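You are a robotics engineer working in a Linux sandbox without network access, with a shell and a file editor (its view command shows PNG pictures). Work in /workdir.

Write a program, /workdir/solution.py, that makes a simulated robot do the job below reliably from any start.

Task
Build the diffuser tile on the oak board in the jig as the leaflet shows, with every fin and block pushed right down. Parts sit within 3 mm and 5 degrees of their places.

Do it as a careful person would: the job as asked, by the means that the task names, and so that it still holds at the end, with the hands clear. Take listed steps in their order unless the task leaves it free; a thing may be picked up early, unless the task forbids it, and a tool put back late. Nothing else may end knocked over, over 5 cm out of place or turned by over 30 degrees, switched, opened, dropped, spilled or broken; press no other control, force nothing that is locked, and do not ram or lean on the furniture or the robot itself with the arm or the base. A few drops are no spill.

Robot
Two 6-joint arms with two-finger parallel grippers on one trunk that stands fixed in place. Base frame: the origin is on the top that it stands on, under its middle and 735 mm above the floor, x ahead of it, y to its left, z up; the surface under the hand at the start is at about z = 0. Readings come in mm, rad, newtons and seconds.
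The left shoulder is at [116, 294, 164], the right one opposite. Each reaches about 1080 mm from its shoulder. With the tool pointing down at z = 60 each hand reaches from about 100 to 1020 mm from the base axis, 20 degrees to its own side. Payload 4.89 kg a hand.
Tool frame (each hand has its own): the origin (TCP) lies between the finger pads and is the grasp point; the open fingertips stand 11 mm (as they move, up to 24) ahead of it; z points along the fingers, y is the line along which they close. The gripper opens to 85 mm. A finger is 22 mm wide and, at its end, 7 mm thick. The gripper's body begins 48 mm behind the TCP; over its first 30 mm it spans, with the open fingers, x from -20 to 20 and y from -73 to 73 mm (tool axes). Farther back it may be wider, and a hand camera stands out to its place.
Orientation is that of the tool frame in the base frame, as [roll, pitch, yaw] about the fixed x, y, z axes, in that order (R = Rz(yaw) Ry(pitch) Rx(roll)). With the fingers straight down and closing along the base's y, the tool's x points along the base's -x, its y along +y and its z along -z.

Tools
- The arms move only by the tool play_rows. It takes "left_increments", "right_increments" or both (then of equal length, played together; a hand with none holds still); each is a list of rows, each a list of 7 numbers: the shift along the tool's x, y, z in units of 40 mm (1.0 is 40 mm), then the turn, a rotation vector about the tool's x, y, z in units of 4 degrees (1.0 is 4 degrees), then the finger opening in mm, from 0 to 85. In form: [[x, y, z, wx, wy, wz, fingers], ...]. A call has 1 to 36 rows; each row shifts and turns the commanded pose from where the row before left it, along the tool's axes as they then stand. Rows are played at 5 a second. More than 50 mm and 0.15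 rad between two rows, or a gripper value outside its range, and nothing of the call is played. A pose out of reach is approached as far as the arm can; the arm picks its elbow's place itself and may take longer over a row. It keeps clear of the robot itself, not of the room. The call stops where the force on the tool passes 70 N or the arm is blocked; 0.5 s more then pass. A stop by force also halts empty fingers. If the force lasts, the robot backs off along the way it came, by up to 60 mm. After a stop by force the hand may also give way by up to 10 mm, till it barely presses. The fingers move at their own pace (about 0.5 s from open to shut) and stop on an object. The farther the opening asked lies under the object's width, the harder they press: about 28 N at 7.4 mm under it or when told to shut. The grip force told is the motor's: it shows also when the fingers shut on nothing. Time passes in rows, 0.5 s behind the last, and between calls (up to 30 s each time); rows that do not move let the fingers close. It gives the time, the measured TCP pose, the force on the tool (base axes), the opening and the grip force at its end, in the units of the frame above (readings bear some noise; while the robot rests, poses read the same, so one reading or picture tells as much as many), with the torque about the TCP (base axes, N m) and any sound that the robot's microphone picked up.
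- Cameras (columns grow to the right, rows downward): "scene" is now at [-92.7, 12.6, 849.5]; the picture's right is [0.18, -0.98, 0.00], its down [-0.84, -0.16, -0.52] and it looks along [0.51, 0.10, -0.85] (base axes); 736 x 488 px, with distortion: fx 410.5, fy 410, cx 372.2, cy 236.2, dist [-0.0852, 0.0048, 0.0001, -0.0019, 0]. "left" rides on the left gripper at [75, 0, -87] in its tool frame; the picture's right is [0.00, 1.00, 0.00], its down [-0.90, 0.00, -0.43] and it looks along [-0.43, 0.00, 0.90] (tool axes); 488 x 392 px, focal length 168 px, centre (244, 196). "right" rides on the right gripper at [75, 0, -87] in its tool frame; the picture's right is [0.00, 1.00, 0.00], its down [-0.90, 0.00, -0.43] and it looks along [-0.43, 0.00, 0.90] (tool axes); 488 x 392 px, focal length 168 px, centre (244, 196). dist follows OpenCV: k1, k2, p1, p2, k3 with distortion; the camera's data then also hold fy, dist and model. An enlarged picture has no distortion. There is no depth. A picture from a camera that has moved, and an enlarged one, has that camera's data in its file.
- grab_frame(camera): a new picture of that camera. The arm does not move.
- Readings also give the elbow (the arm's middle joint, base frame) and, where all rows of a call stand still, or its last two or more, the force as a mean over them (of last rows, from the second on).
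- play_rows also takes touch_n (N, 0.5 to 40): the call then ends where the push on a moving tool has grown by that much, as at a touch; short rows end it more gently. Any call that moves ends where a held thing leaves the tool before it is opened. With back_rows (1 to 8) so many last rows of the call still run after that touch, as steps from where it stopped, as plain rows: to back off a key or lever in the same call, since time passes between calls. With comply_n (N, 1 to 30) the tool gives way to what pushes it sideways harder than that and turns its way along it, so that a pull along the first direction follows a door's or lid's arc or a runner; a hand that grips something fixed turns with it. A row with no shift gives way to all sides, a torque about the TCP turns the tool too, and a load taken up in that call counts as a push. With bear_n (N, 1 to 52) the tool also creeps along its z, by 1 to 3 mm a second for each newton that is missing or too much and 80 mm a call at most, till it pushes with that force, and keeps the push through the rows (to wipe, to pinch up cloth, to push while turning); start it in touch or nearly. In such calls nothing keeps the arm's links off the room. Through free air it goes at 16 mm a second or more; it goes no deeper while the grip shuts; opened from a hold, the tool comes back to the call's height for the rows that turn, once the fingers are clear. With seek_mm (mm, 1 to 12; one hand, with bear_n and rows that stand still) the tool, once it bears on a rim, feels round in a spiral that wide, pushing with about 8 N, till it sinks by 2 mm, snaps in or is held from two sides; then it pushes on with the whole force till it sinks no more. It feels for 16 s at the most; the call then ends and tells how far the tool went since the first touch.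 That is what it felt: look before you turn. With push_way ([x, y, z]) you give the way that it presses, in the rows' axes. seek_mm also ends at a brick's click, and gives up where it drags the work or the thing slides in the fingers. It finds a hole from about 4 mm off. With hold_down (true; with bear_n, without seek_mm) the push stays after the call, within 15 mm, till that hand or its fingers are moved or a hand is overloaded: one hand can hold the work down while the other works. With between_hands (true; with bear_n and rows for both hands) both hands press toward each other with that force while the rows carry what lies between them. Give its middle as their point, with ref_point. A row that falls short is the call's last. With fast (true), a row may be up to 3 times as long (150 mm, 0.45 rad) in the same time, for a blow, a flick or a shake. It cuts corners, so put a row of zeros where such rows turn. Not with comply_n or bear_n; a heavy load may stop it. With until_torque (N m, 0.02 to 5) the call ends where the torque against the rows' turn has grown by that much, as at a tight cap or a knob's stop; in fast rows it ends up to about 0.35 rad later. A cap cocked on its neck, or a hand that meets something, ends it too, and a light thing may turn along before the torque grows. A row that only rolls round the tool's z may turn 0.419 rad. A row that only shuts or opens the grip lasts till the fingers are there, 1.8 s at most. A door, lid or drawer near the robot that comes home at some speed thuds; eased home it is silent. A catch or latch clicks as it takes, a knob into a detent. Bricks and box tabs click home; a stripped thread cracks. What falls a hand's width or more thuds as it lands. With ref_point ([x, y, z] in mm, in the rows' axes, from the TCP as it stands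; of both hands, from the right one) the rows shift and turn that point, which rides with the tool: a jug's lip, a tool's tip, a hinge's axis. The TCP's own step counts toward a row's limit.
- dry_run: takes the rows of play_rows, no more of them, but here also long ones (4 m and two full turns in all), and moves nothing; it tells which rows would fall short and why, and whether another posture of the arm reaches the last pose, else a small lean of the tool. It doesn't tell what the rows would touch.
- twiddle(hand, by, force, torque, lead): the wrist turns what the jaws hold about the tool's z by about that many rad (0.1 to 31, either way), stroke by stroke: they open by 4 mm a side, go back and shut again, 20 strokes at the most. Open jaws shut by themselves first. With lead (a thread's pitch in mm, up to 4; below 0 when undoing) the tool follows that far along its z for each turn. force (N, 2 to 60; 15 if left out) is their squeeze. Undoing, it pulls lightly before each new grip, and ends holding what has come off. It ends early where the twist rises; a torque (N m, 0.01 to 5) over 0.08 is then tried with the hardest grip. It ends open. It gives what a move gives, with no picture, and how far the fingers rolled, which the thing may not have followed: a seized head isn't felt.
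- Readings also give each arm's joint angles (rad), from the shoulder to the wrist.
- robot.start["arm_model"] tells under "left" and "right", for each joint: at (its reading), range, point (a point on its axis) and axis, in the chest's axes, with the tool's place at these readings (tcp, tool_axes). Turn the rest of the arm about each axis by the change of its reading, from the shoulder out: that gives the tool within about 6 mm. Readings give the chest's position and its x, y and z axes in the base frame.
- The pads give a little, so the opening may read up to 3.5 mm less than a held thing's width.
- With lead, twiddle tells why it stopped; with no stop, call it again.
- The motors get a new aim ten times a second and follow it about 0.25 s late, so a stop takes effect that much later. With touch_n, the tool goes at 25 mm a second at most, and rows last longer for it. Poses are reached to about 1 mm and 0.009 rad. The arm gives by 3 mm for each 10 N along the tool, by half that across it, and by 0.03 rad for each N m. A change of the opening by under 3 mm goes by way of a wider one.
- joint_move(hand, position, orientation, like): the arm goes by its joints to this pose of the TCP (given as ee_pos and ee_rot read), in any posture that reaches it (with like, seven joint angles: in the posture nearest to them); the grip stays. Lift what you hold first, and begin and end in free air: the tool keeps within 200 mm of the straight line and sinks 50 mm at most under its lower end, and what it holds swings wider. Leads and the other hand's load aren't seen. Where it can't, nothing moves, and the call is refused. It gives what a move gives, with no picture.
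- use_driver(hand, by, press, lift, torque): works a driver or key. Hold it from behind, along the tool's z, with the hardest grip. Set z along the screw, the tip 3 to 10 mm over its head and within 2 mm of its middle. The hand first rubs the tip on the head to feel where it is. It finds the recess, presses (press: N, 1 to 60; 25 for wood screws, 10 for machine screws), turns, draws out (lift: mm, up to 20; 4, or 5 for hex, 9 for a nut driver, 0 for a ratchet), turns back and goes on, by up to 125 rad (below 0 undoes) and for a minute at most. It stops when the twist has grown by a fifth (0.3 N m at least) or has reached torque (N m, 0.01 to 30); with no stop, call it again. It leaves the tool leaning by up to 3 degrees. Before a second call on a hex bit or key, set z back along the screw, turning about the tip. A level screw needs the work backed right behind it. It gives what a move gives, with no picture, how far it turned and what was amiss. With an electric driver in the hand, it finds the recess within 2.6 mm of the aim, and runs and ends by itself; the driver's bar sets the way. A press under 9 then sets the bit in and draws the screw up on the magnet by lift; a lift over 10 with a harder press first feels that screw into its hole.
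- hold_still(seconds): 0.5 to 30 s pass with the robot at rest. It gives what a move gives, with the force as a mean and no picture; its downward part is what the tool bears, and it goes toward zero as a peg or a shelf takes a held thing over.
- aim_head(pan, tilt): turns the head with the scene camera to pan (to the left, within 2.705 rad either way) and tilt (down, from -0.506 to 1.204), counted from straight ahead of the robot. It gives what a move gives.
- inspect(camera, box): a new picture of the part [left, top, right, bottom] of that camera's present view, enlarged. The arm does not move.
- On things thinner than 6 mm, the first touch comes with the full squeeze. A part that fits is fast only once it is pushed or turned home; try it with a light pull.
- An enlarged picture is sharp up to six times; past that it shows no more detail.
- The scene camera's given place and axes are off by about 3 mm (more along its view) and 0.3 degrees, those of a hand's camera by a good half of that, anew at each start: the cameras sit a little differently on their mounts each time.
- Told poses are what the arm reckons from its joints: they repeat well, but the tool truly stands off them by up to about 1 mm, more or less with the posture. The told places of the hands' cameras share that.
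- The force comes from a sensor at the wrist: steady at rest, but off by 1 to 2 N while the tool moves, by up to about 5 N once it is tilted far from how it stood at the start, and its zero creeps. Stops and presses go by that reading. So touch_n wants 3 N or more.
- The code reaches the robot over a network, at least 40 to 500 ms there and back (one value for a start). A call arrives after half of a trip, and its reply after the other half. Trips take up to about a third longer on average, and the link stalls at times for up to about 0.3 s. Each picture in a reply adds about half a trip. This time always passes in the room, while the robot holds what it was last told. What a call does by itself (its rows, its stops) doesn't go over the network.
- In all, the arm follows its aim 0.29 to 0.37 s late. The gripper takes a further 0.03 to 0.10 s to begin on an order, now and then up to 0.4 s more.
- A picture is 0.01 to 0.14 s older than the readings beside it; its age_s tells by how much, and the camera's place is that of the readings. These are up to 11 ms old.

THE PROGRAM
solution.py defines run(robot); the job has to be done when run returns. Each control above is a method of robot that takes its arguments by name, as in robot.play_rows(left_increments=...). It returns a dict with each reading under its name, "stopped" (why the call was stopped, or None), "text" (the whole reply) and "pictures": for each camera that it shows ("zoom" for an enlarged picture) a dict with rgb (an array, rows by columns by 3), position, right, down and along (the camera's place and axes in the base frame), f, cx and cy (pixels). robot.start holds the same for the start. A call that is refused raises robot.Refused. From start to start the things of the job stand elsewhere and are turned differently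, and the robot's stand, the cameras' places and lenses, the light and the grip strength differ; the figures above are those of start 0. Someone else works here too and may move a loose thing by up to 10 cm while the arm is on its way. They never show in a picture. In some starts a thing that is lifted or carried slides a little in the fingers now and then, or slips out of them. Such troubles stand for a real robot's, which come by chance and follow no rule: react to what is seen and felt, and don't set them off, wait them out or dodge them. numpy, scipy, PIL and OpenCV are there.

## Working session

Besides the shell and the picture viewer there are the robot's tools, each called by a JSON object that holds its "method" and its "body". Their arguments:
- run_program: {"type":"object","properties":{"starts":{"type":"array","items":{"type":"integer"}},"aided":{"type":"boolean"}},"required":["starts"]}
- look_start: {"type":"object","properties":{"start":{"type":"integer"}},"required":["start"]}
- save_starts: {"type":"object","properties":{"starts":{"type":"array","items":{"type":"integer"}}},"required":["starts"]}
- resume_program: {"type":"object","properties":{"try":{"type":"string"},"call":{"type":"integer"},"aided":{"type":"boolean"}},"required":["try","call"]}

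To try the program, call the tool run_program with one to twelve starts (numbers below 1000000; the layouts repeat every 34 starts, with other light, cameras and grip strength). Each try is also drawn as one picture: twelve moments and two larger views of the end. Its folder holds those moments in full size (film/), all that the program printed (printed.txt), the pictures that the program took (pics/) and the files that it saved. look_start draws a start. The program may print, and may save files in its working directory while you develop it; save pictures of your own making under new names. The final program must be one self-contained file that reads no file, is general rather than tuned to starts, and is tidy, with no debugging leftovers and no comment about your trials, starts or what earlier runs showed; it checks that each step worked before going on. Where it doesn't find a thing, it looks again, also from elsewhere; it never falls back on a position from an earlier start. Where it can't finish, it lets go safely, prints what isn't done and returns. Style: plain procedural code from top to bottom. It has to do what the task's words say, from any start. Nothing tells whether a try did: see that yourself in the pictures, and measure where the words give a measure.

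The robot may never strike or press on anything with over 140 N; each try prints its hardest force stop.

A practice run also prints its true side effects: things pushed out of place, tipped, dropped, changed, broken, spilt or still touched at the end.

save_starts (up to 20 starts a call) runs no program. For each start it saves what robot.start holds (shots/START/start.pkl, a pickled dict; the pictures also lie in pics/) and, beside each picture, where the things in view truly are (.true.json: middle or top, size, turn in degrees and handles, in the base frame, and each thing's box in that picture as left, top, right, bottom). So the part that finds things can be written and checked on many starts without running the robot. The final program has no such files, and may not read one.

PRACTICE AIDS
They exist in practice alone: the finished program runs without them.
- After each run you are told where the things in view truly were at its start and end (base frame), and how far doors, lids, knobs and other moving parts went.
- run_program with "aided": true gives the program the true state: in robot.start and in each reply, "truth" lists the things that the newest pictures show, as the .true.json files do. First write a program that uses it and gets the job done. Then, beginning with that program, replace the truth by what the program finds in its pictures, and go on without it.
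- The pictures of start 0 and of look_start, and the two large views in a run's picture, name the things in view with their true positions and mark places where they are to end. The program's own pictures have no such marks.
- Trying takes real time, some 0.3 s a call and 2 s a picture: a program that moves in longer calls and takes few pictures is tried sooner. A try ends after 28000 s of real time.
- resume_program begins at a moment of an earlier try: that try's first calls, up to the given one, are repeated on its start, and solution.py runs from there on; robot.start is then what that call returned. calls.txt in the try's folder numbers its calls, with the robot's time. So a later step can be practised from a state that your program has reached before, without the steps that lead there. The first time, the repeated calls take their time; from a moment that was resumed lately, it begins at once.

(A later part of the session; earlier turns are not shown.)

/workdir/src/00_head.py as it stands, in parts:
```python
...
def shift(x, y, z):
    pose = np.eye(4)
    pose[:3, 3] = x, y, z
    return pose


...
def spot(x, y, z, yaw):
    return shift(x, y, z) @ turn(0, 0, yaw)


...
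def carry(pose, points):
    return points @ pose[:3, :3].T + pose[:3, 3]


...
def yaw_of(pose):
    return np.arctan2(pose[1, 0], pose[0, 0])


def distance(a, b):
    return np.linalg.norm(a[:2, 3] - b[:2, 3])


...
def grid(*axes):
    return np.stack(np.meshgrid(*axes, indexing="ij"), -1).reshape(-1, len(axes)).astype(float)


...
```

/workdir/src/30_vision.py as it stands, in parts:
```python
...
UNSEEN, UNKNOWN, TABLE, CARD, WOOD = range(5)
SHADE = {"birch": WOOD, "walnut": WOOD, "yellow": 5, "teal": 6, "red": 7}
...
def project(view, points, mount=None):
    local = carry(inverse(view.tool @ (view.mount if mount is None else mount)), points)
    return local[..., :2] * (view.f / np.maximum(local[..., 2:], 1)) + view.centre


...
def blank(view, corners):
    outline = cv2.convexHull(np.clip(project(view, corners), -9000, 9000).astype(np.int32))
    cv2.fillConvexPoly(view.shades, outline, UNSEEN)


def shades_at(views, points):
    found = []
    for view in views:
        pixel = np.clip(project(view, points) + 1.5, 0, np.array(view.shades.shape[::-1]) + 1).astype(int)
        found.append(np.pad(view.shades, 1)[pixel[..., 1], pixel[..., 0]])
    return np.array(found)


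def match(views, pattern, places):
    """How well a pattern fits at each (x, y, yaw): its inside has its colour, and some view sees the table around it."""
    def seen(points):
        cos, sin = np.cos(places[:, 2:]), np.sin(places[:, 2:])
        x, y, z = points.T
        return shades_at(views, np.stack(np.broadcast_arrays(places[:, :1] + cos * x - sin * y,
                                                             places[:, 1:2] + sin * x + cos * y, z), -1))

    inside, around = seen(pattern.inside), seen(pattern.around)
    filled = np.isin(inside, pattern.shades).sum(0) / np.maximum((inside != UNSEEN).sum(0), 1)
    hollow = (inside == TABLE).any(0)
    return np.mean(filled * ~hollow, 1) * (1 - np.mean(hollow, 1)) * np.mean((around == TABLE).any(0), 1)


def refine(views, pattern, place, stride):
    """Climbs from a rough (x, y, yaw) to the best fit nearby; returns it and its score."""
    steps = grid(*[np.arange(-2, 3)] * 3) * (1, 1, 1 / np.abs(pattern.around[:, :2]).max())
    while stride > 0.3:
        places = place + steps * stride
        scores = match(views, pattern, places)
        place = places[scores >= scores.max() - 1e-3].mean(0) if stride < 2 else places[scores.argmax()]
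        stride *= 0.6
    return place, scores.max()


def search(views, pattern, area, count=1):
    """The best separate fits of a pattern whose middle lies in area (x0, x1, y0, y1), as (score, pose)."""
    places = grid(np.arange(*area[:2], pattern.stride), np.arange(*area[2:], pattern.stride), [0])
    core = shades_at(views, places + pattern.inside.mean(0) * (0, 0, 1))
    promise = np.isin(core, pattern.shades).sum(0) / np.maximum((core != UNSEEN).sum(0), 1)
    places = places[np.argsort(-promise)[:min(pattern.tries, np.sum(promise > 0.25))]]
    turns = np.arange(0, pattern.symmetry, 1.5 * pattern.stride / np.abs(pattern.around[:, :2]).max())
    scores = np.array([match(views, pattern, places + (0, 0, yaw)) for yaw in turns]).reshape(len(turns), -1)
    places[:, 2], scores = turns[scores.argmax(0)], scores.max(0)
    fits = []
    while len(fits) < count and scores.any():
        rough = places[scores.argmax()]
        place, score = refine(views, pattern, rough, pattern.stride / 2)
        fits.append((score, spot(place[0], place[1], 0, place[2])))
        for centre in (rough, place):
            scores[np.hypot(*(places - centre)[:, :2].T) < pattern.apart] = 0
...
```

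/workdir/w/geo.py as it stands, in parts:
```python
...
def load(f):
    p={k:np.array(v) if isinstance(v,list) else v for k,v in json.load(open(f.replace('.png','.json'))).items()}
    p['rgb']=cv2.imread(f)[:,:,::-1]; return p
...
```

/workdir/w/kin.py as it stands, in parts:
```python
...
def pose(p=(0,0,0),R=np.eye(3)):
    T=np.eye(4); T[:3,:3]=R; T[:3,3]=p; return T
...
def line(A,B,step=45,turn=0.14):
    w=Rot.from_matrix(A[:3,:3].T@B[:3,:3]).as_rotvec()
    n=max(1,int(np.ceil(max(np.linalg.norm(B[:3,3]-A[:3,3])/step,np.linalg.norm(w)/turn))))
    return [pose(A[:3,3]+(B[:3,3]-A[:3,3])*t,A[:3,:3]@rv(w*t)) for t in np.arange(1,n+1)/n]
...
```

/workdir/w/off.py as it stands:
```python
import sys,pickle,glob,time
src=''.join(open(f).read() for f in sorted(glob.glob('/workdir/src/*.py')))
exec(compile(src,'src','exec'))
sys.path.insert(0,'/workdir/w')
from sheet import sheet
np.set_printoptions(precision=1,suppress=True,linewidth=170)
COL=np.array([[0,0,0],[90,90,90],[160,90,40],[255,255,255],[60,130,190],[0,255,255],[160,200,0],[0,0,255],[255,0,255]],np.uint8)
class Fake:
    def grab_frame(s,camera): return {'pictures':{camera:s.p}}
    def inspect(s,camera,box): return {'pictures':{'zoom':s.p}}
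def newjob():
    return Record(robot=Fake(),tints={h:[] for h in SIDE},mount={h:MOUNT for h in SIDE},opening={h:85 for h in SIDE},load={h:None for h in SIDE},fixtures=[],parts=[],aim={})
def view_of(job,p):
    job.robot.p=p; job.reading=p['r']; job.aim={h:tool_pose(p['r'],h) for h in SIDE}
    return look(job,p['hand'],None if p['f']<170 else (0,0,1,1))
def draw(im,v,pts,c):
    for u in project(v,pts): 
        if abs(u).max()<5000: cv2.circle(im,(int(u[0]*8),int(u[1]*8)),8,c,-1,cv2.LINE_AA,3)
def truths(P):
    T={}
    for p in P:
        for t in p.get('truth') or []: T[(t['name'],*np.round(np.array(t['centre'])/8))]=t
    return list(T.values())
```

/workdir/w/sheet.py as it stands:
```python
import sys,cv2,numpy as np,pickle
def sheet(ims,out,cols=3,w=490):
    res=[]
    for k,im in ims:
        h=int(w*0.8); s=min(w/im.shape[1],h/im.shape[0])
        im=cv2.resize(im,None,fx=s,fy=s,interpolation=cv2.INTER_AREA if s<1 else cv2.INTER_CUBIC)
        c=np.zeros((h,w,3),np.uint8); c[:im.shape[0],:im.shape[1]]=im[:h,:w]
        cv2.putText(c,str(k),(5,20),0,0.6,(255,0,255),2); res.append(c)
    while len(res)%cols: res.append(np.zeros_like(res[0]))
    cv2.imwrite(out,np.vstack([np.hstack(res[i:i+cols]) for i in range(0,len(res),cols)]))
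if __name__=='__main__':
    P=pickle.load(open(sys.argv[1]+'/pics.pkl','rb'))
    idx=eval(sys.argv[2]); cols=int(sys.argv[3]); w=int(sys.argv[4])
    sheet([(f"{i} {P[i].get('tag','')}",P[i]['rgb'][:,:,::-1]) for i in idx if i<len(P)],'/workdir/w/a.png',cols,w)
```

View /workdir/w/a.png

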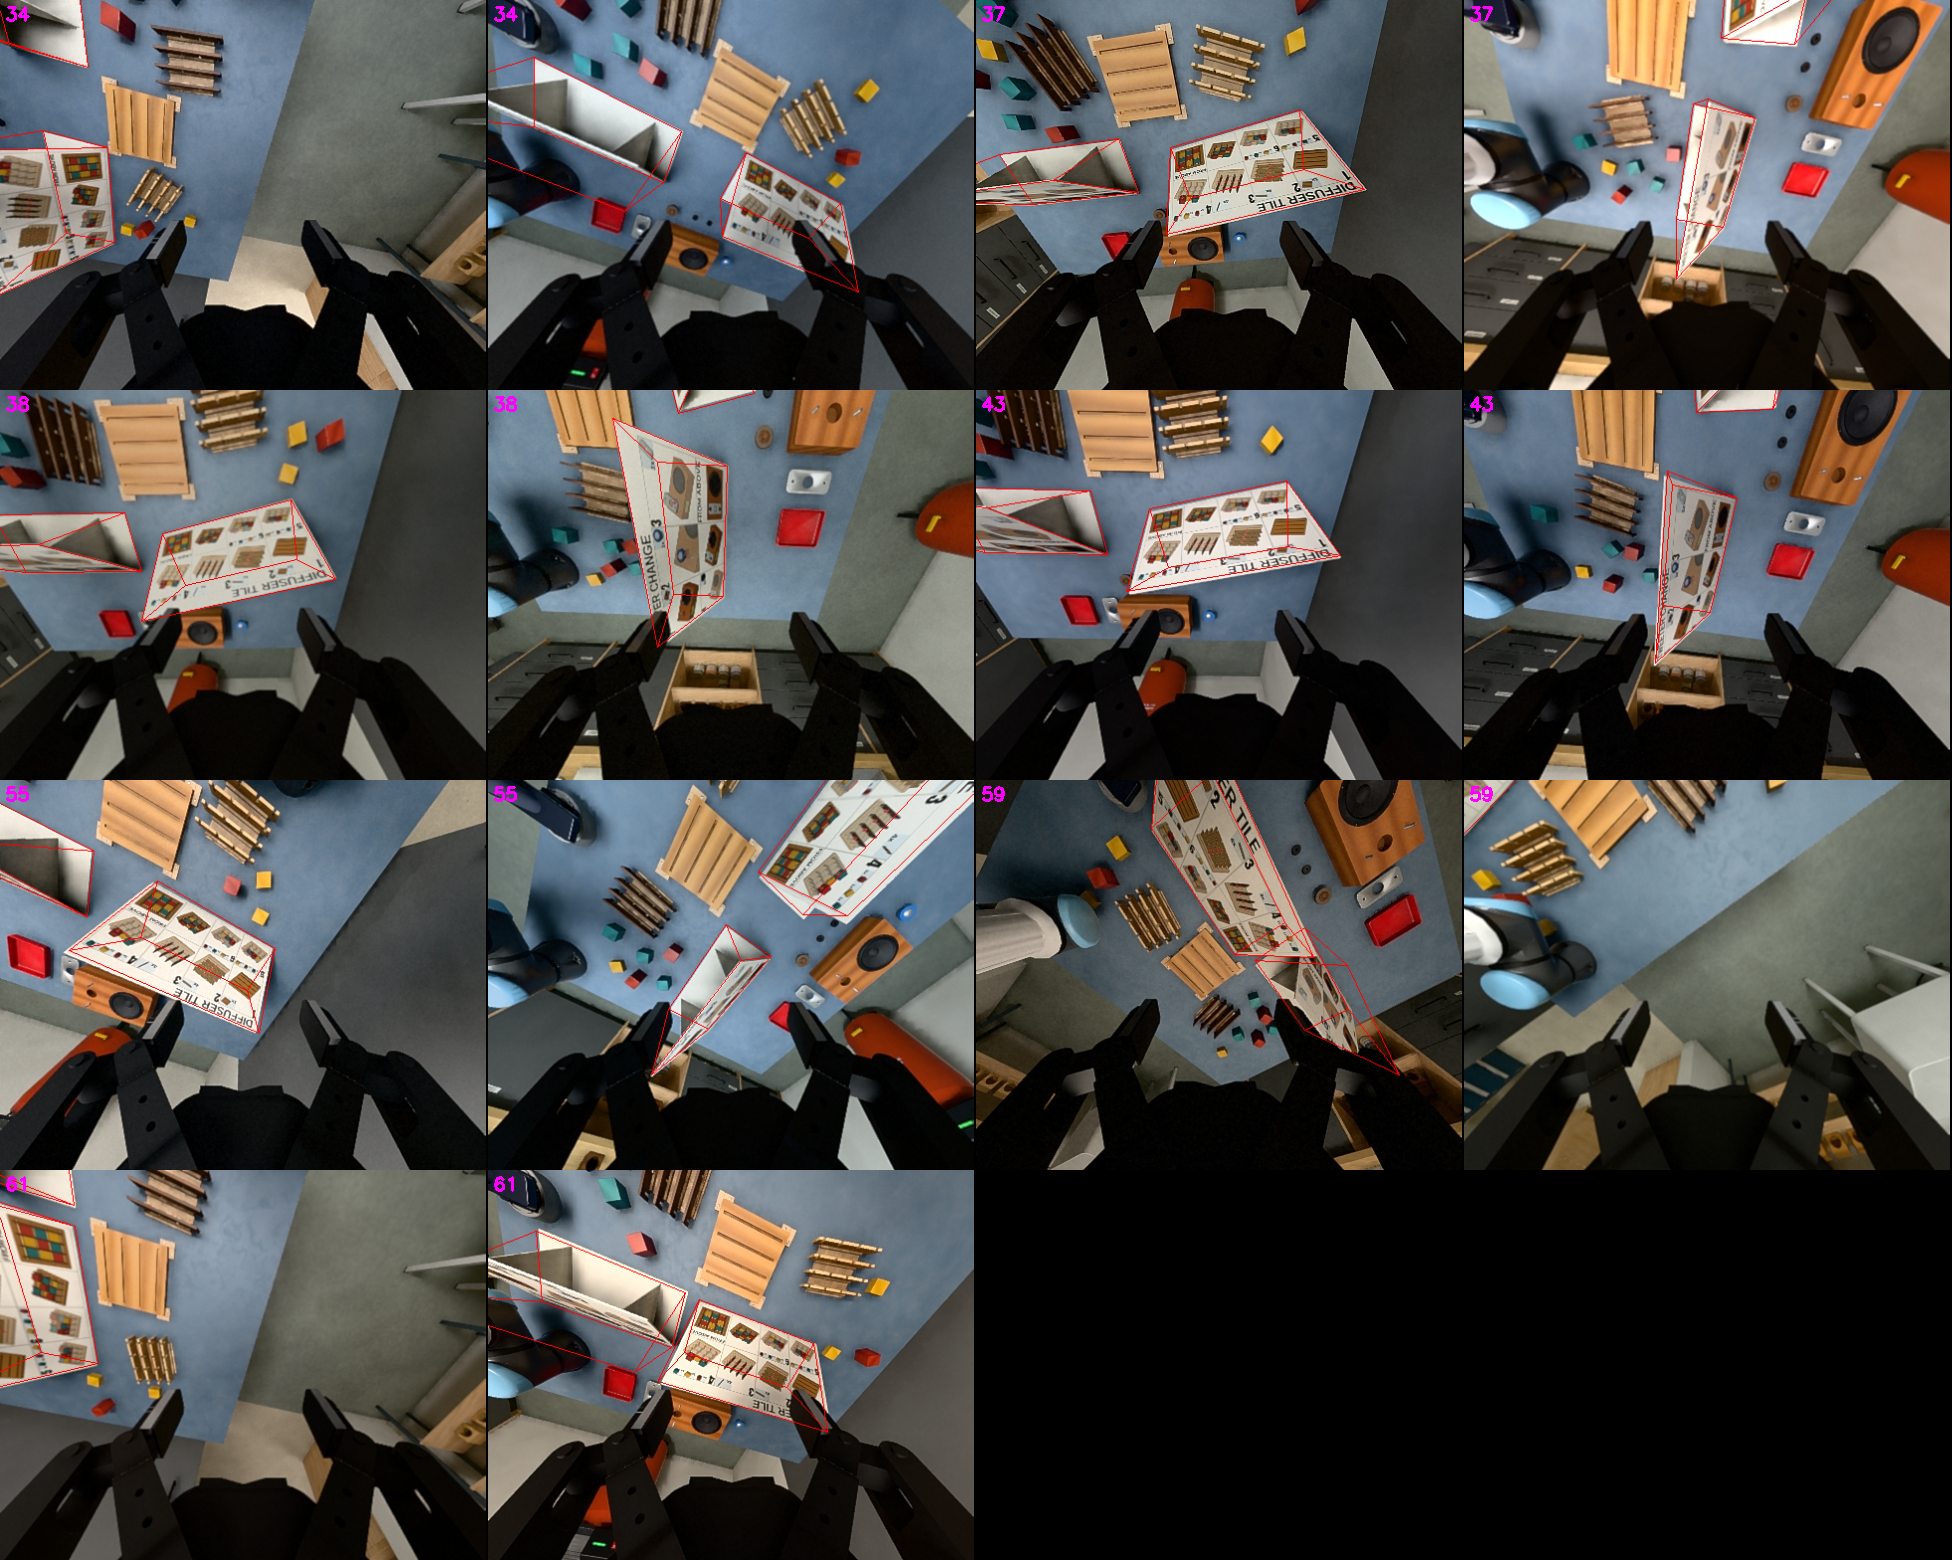

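```bash
cd /workdir && python3 - <<'E'
s=open('src/30_vision.py').read()
i=s.index("def match(views")
s=s[:i]+'''def match(views, pattern, places):
    """How well a pattern fits at each (x, y, yaw): its inside has its colour, and some view sees past its outline."""
    def seen(points):
        cos, sin = np.cos(places[:, 2:]), np.sin(places[:, 2:])
        x, y, z = points.T
        return shades_at(views, np.stack(np.broadcast_arrays(places[:, :1] + cos * x - sin * y,
                                                             places[:, 1:2] + sin * x + cos * y, z), -1))

    inside, around = seen(pattern.inside), seen(pattern.around)
    filled = np.isin(inside, pattern.shades).sum(0) / np.maximum((inside != UNSEEN).sum(0), 1)
    hollow = (inside == TABLE).any(0)
    free = np.where((around == TABLE).any(0), 1, 0.6 * ~np.isin(around, [UNSEEN, *pattern.shades]).all(0))
    return np.mean(filled * ~hollow, 1) * (1 - np.mean(hollow, 1)) * np.mean(free, 1)


def refine(views, pattern, place):
    """Climbs from a rough (x, y, yaw) to the best fit nearby."""
    steps = grid(*[np.arange(-2, 3)] * 3) * (1, 1, 1 / np.abs(pattern.around[:, :2]).max())
    for stride in pattern.stride * np.array([0.5, 0.35, 0.2, 0.1, 0.05]):
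        places = place + steps * stride
        scores = match(views, pattern, places)
        place = places[scores.argmax()] if stride > 0.3 * pattern.stride else places[scores > scores.max() - 2e-3].mean(0)
    return Record(score=scores.max(), pose=spot(place[0], place[1], 0, place[2]))


def search(views, pattern, middle, extent, count=1):
    """The best separate fits of a pattern within extent (x, y) either way of a pose, the best first."""
    places = carry(middle, grid(*[np.arange(-half, half + 1, pattern.stride) for half in extent], [0])) * (1, 1, 0)
    core = shades_at(views, places + (0, 0, pattern.inside[:, 2].mean()))
    promise = np.isin(core, pattern.shades).sum(0) / np.maximum((core != UNSEEN).sum(0), 1)
    places = places[np.argsort(-promise)[:min(1200, np.sum(promise > 0.15))]]
    turns = np.arange(0, pattern.symmetry, 1.2 * pattern.stride / np.abs(pattern.around[:, :2]).max())
    scores = np.concatenate([match(views, pattern, places + (0, 0, yaw)) for yaw in turns])
    places = np.vstack([places + (0, 0, yaw) for yaw in turns])
    fits = []
    while len(fits) < 4 + 4 * count and np.any(scores > 0.05):
        rough = places[scores.argmax()]
        fits.append(refine(views, pattern, rough))
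        alike = np.cos((places[:, 2] - rough[2]) * 2 * np.pi / pattern.symmetry) > 0
        scores[alike & (np.hypot(*(places - rough)[:, :2].T) < pattern.apart / 2)] = 0
    kept = []
    for fit in sorted(fits, key=lambda fit: -fit.score):
        if fit.score > pattern.least and all(distance(fit.pose, other.pose) > pattern.apart for other in kept):
            kept.append(fit)
    return kept[:count]


def ring(length, width, height, count):
    """Points along the four sides of a rectangle."""
    along = np.linspace(-0.4, 0.4, count)
    return np.vstack([grid(along * length, (-width / 2, width / 2), [height]),
                      grid((-length / 2, length / 2), along * width, [height])])


def leaflet_pattern():
    def on_card(across, up):
        x, share = grid(across, up).T
        return np.c_[x, -97 + 151 * share, 265 * share]

    up = np.linspace(0.1, 0.95, 6)
    inside = np.vstack([ring(400, 175, 1, 5), on_card((-200, 200), up), on_card(np.linspace(-160, 160, 7), (0.05, 0.85, 0.95))])
    around = np.vstack([ring(445, 220, 0, 6), on_card((-222, 222), up), on_card(np.linspace(-190, 190, 7), (1.05, 1.2))])
    return Record(inside=inside, around=around, shades=[CARD], stride=24, symmetry=2 * np.pi, apart=330, least=0.25)


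def board_pattern():
    return Record(inside=np.vstack([ring(182, 182, BOARD_TOP, 6), ring(90, 90, BOARD_TOP, 2)]),
                  around=np.vstack([ring(150, 204, BOARD_TOP, 6)[:12], ring(204, 150, BOARD_TOP, 6)[12:]]),
                  shades=[WOOD, SHADE["yellow"]], stride=10, symmetry=np.pi / 2, apart=100, least=0.72)


def rack_pattern():
    lanes = (np.arange(4) - 1.5) * RACK_PITCH
    inside = np.vstack([grid((-78, -60, -40, 0, 40, 60, 78), lanes, [36]), grid((-45, 0, 45), (-36, 0, 36), [RACK_FLOOR])])
    around = np.vstack([grid((-75, 75), (-72, -36, 0, 36, 72), (25, 42)), grid((-92, 92), lanes, [36]),
                        grid((-45, -15, 15, 45), (-76, 76), [10])])
    return Record(inside=inside, around=around, shades=[WOOD, SHADE["yellow"], SHADE["red"]], stride=8, symmetry=np.pi,
                  apart=140, least=0.62)


def block_pattern(kind, size):
    """A block that takes up this length, width and height, whichever way it lies."""
    length, width, height = size
    inside = [ring(length - gap, width - gap, z, 3) for gap in (3, 10) for z in (gap / 2, height - gap / 2)]
    around = [ring(length + gap, width + gap, z, 3) for gap in (3, 10) for z in (0, height)]
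    return Record(inside=np.vstack(inside), around=np.vstack(around), shades=[SHADE[kind]], stride=6,
                  symmetry=np.pi / 2 if length == width else np.pi, apart=38, least=0.25)


'''
open('src/30_vision.py','w').write(s)
E
cd w && cat > t5.py <<'E'
from off import *
ims=[]
MID,EXT=shift(520,0,0),(680,850)
f=lambda fits:[(float(round(q.score,2)),*np.round(q.pose[:2,3]).astype(int).tolist(),round(np.degrees(yaw_of(q.pose)))) for q in fits]
for s in (34,37,38,43,55,59,61):
    P=[p for p in pickle.load(open(f'../runs/011_start{s}/pics.pkl','rb')) if p['hand']!='scene']
    job=newjob(); V=[view_of(job,p) for p in P]; TR=truths(P)
    t0=time.time()
    L=search(V,leaflet_pattern(),MID,EXT,3); t1=time.time()
    print(s,'leaf',f(L),round(t1-t0,1))
    for v in V:
        for q in L[:2]: blank(v,carry(q.pose,LEAFLET))
    B=search(V,board_pattern(),MID,EXT,3); print('  board',f(B),'racks',f(search(V,rack_pattern(),B[0].pose,(400,400),4)))
    o=[]
    for k in BLOCKS:
        o.append(k)
        for q in search(V,block_pattern(k,SIZE[k]),MID,EXT,4):
            T=q.pose
            t=min([t for t in TR if k in t['name']],key=lambda t:np.hypot(*(t['centre'][:2]-T[:2,3])))
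            o.append((float(round(q.score,2)),round(np.hypot(*(t['centre'][:2]-T[:2,3]))),round((np.degrees(yaw_of(T))-t['yaw']+45)%90-45)))
    print('  ',*o,round(time.time()-t0,1))
    for k in (0,5) if s in (34,59,61) else ():
        im=V[k].rgb[:,:,::-1].copy()
        for q in L[:2]:
            u=project(V[k],carry(q.pose,LEAFLET)).astype(int)
            for a,b in ((0,1),(1,2),(0,2),(3,4),(4,5),(3,5),(0,3),(1,4),(2,5)): cv2.line(im,tuple(u[a]),tuple(u[b]),(0,0,255),1)
        ims.append((s,im))
sheet(ims,'a.png',3,488)
E
python3 t5.py
```

```text
34 leaf [(0.44, 195, -160, -2), (0.26, 871, -133, 29)] 1.1
  board [(1.0, 532, 76, 0)] racks [(1.0, 750, 128, 155), (0.86, 335, 208, 98)]
   yellow (0.72, 701, -17) (0.64, 5, 5) teal (0.49, 2, 2) (0.43, 3, 1) (0.42, 5, 1) red (0.68, 5, -6) (0.66, 2, 1) (0.47, 4, -11) (0.35, 489, 10) 4.6
37 leaf [(0.75, 580, 293, -82), (0.71, 567, -301, 90)] 1.6
  board [(0.99, 327, 31, 0)] racks [(0.96, 324, 264, 70), (0.83, 277, -179, 19)]
   yellow (0.6, 2, 2) (0.51, 2, -1) (0.5, 3, -4) teal (0.35, 3, 7) (0.27, 5, -17) red (0.49, 1, 6) (0.48, 2, -1) (0.46, 472, -7) (0.42, 6, -1) 5.2
38 leaf [(0.9, 579, 243, -77), (0.66, 564, -298, 91)] 1.5
  board [(1.0, 328, 33, 0)] racks [(0.88, 248, 253, 98), (0.81, 306, -174, 171)]
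   yellow (0.52, 2, 1) (0.33, 2, -8) (0.32, 879, 25) teal (0.64, 7, 9) (0.43, 5, 12) (0.43, 4, -6) red (0.65, 0, 4) (0.64, 2, -3) (0.48, 1, 3) (0.41, 470, -18) 5.2
43 leaf [(0.88, 571, 307, -79), (0.73, 570, -300, 90)] 1.2
  board [(1.0, 326, 29, 90)] racks [(0.98, 309, 227, 98), (0.79, 301, -175, 170)]
   yellow (0.65, 3, 1) (0.57, 675, 28) (0.37, 5, 15) teal (0.6, 4, 3) (0.41, 0, -7) (0.38, 1, 1) red (0.56, 5, 4) (0.53, 2, 1) (0.45, 2, -9) (0.42, 477, 11) 4.8
55 leaf [(0.83, 568, 387, -92), (0.69, 566, -198, 90)] 1.6
  board [(1.0, 326, 131, 0)] racks [(1.0, 237, 345, 85), (0.83, 226, -80, 173)]
   yellow (0.48, 1, -2) (0.47, 801, 9) (0.42, 3, 1) (0.28, 1310, 35) teal (0.45, 5, -44) (0.43, 12, 28) (0.37, 4, 44) red (0.77, 3, 2) (0.45, 4, -7) (0.44, 2, -11) (0.37, 473, 6) 4.9
59 leaf [(0.62, 314, 50, -5), (0.36, 804, 64, 178)] 1.2
  board [(1.0, 469, -173, 0)] racks [(1.0, 246, -188, 164), (0.8, 668, -292, 101)]
   yellow (0.34, 768, -12) teal (0.44, 2, 2) (0.36, 2, -10) (0.33, 4, 5) red (0.52, 1, 3) (0.42, 3, 1) (0.37, 465, -18) (0.36, 525, -22) 4.6
61 leaf [(0.63, 666, -170, -178), (0.5, 205, -167, 0)] 1.4
  board [(1.0, 530, 74, 90)] racks [(1.0, 788, 144, 14), (0.95, 316, 168, 84)]
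   yellow (0.64, 1, 11) (0.63, 2, 5) (0.62, 769, 4) teal (0.58, 6, -2) (0.57, 2, 4) (0.44, 3, 4) red (0.62, 2, 2) (0.54, 3, 2) (0.48, 5, 23) (0.35, 443, -36) 4.7
```

View /workdir/w/a.png

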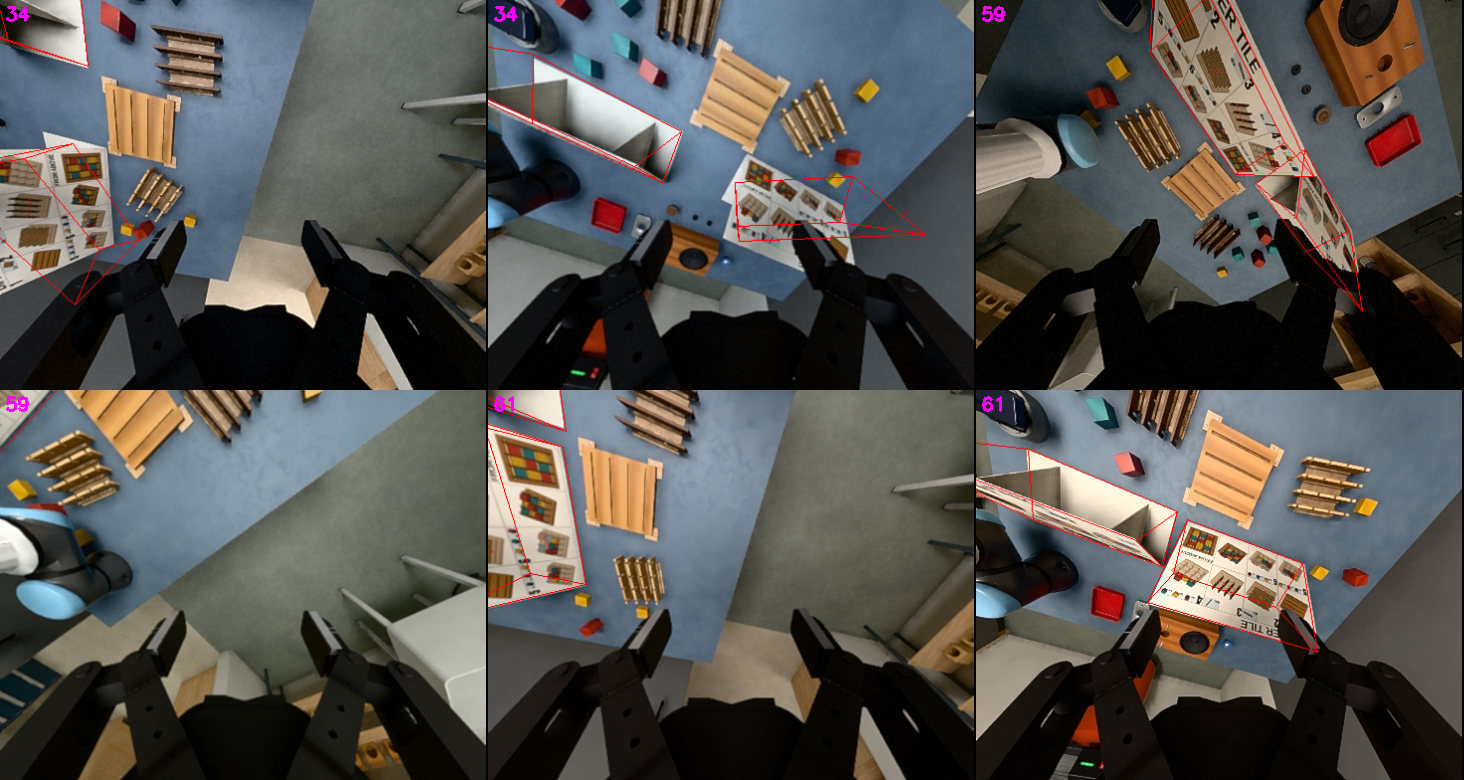

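```bash
cd /workdir && python3 - <<'E'
s=open('src/30_vision.py').read()
old=s[s.index("    core = shades_at(views, places + (0, 0, pattern"):s.index("    turns = np.arange(0, pattern.symmetry")]
new='''    core = shades_at(views, places[:, None] + ring(3 * pattern.stride, 3 * pattern.stride, pattern.inside[:, 2].mean(), 2))
    places = places[np.isin(core, pattern.shades).sum((0, 2)) > 0.12 * (core != UNSEEN).sum((0, 2))]
'''
s=s.replace(old,new)
s=s.replace('''def block_pattern(kind, size):
    """A block that takes up this length, width and height, whichever way it lies."""
    length, width, height = size
    inside = [ring(length - gap, width - gap, z, 3) for gap in (3, 10) for z in (gap / 2, height - gap / 2)]
    around = [ring(length + gap, width + gap, z, 3) for gap in (3, 10) for z in (0, height)]
''','''def block_pattern(kind, size, gaps):
    """A block that takes up this length, width and height, probed at these gaps from its faces."""
    length, width, height = size
    inside = [ring(length - 2 * gap, width - 2 * gap, z, 3) for gap in gaps for z in (gap, height - gap)]
    around = [ring(length + 2 * gap, width + 2 * gap, z, 3) for gap in gaps for z in (0, height)]
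''')
open('src/30_vision.py','w').write(s)
E
cd w && sed -i 's/block_pattern(k,SIZE\[k\])/block_pattern(k,SIZE[k],(4,7))/' t5.py && python3 t5.py
```

```text
34 leaf [(0.44, 195, -160, -2), (0.4, 833, -140, 178)] 1.5
  board [(1.0, 532, 76, 0)] racks [(1.0, 750, 128, 155), (0.86, 335, 208, 98)]
   yellow (0.91, 4, 9) (0.9, 701, -14) (0.8, 4, 10) teal (0.84, 3, 5) (0.84, 2, -2) (0.75, 5, 5) red (0.94, 2, 0) (0.83, 5, -7) (0.7, 2, -7) (0.42, 489, 9) 6.6
37 leaf [(0.75, 580, 293, -82), (0.71, 567, -301, 90)] 2.0
  board [(0.99, 327, 31, 0)] racks [(0.96, 324, 264, 70), (0.83, 277, -179, 19)]
   yellow (0.82, 0, -16) (0.8, 2, 7) (0.79, 1, 0) teal (0.74, 6, 5) (0.56, 2, -1) (0.45, 6, -13) (0.27, 528, -21) red (0.76, 0, -3) (0.71, 2, -5) (0.68, 5, -5) (0.53, 472, -4) 6.9
38 leaf [(0.9, 579, 243, -77), (0.66, 564, -298, 91)] 1.8
  board [(1.0, 328, 33, 0)] racks [(0.88, 248, 253, 98), (0.81, 306, -174, 171)]
   yellow (0.78, 3, 4) (0.53, 872, 32) (0.52, 1, 8) teal (0.86, 5, 17) (0.77, 1, 1) (0.65, 3, -1) red (0.91, 4, -1) (0.8, 2, 9) (0.69, 3, -1) (0.54, 466, -24) 6.6
43 leaf [(0.88, 571, 307, -79), (0.73, 570, -300, 90)] 1.4
  board [(1.0, 326, 29, 90)] racks [(0.98, 309, 227, 98), (0.79, 301, -175, 170)]
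   yellow (0.89, 3, -5) (0.81, 675, 27) (0.51, 6, 25) teal (0.85, 3, 14) (0.66, 2, -5) (0.65, 3, -9) red (0.8, 5, 4) (0.79, 2, 1) (0.68, 4, -20) (0.52, 477, 12) 6.3
55 leaf [(0.83, 568, 387, -92), (0.69, 566, -198, 90)] 1.9
  board [(1.0, 326, 131, 0)] racks [(1.0, 237, 345, 85), (0.83, 226, -80, 173)]
   yellow (0.73, 1, -3) (0.73, 802, 5) (0.68, 1, 0) (0.32, 1310, 41) teal (0.7, 5, 21) (0.67, 6, 34) (0.61, 3, 38) red (0.96, 1, -5) (0.69, 2, -10) (0.66, 2, -2) (0.42, 472, 2) 6.8
59 leaf [(0.62, 314, 50, -5), (0.36, 804, 64, 178)] 1.4
  board [(1.0, 469, -173, 0)] racks [(1.0, 246, -188, 164), (0.8, 668, -292, 101)]
   yellow (0.54, 767, -11) (0.29, 10, 27) teal (0.73, 2, -1) (0.71, 1, -8) (0.59, 4, 3) red (0.86, 3, -6) (0.71, 3, 7) (0.42, 527, -20) (0.41, 464, -19) 6.2
61 leaf [(0.63, 666, -170, -178), (0.5, 205, -167, 0)] 1.7
  board [(1.0, 530, 74, 90)] racks [(1.0, 788, 144, 14), (0.95, 316, 168, 84)]
   yellow (0.87, 768, -1) (0.86, 2, 5) (0.86, 1, 8) teal (0.9, 3, 1) (0.88, 7, -8) (0.72, 5, -2) red (0.81, 2, 0) (0.73, 2, -13) (0.71, 3, -11) (0.42, 443, -34) 6.3
```

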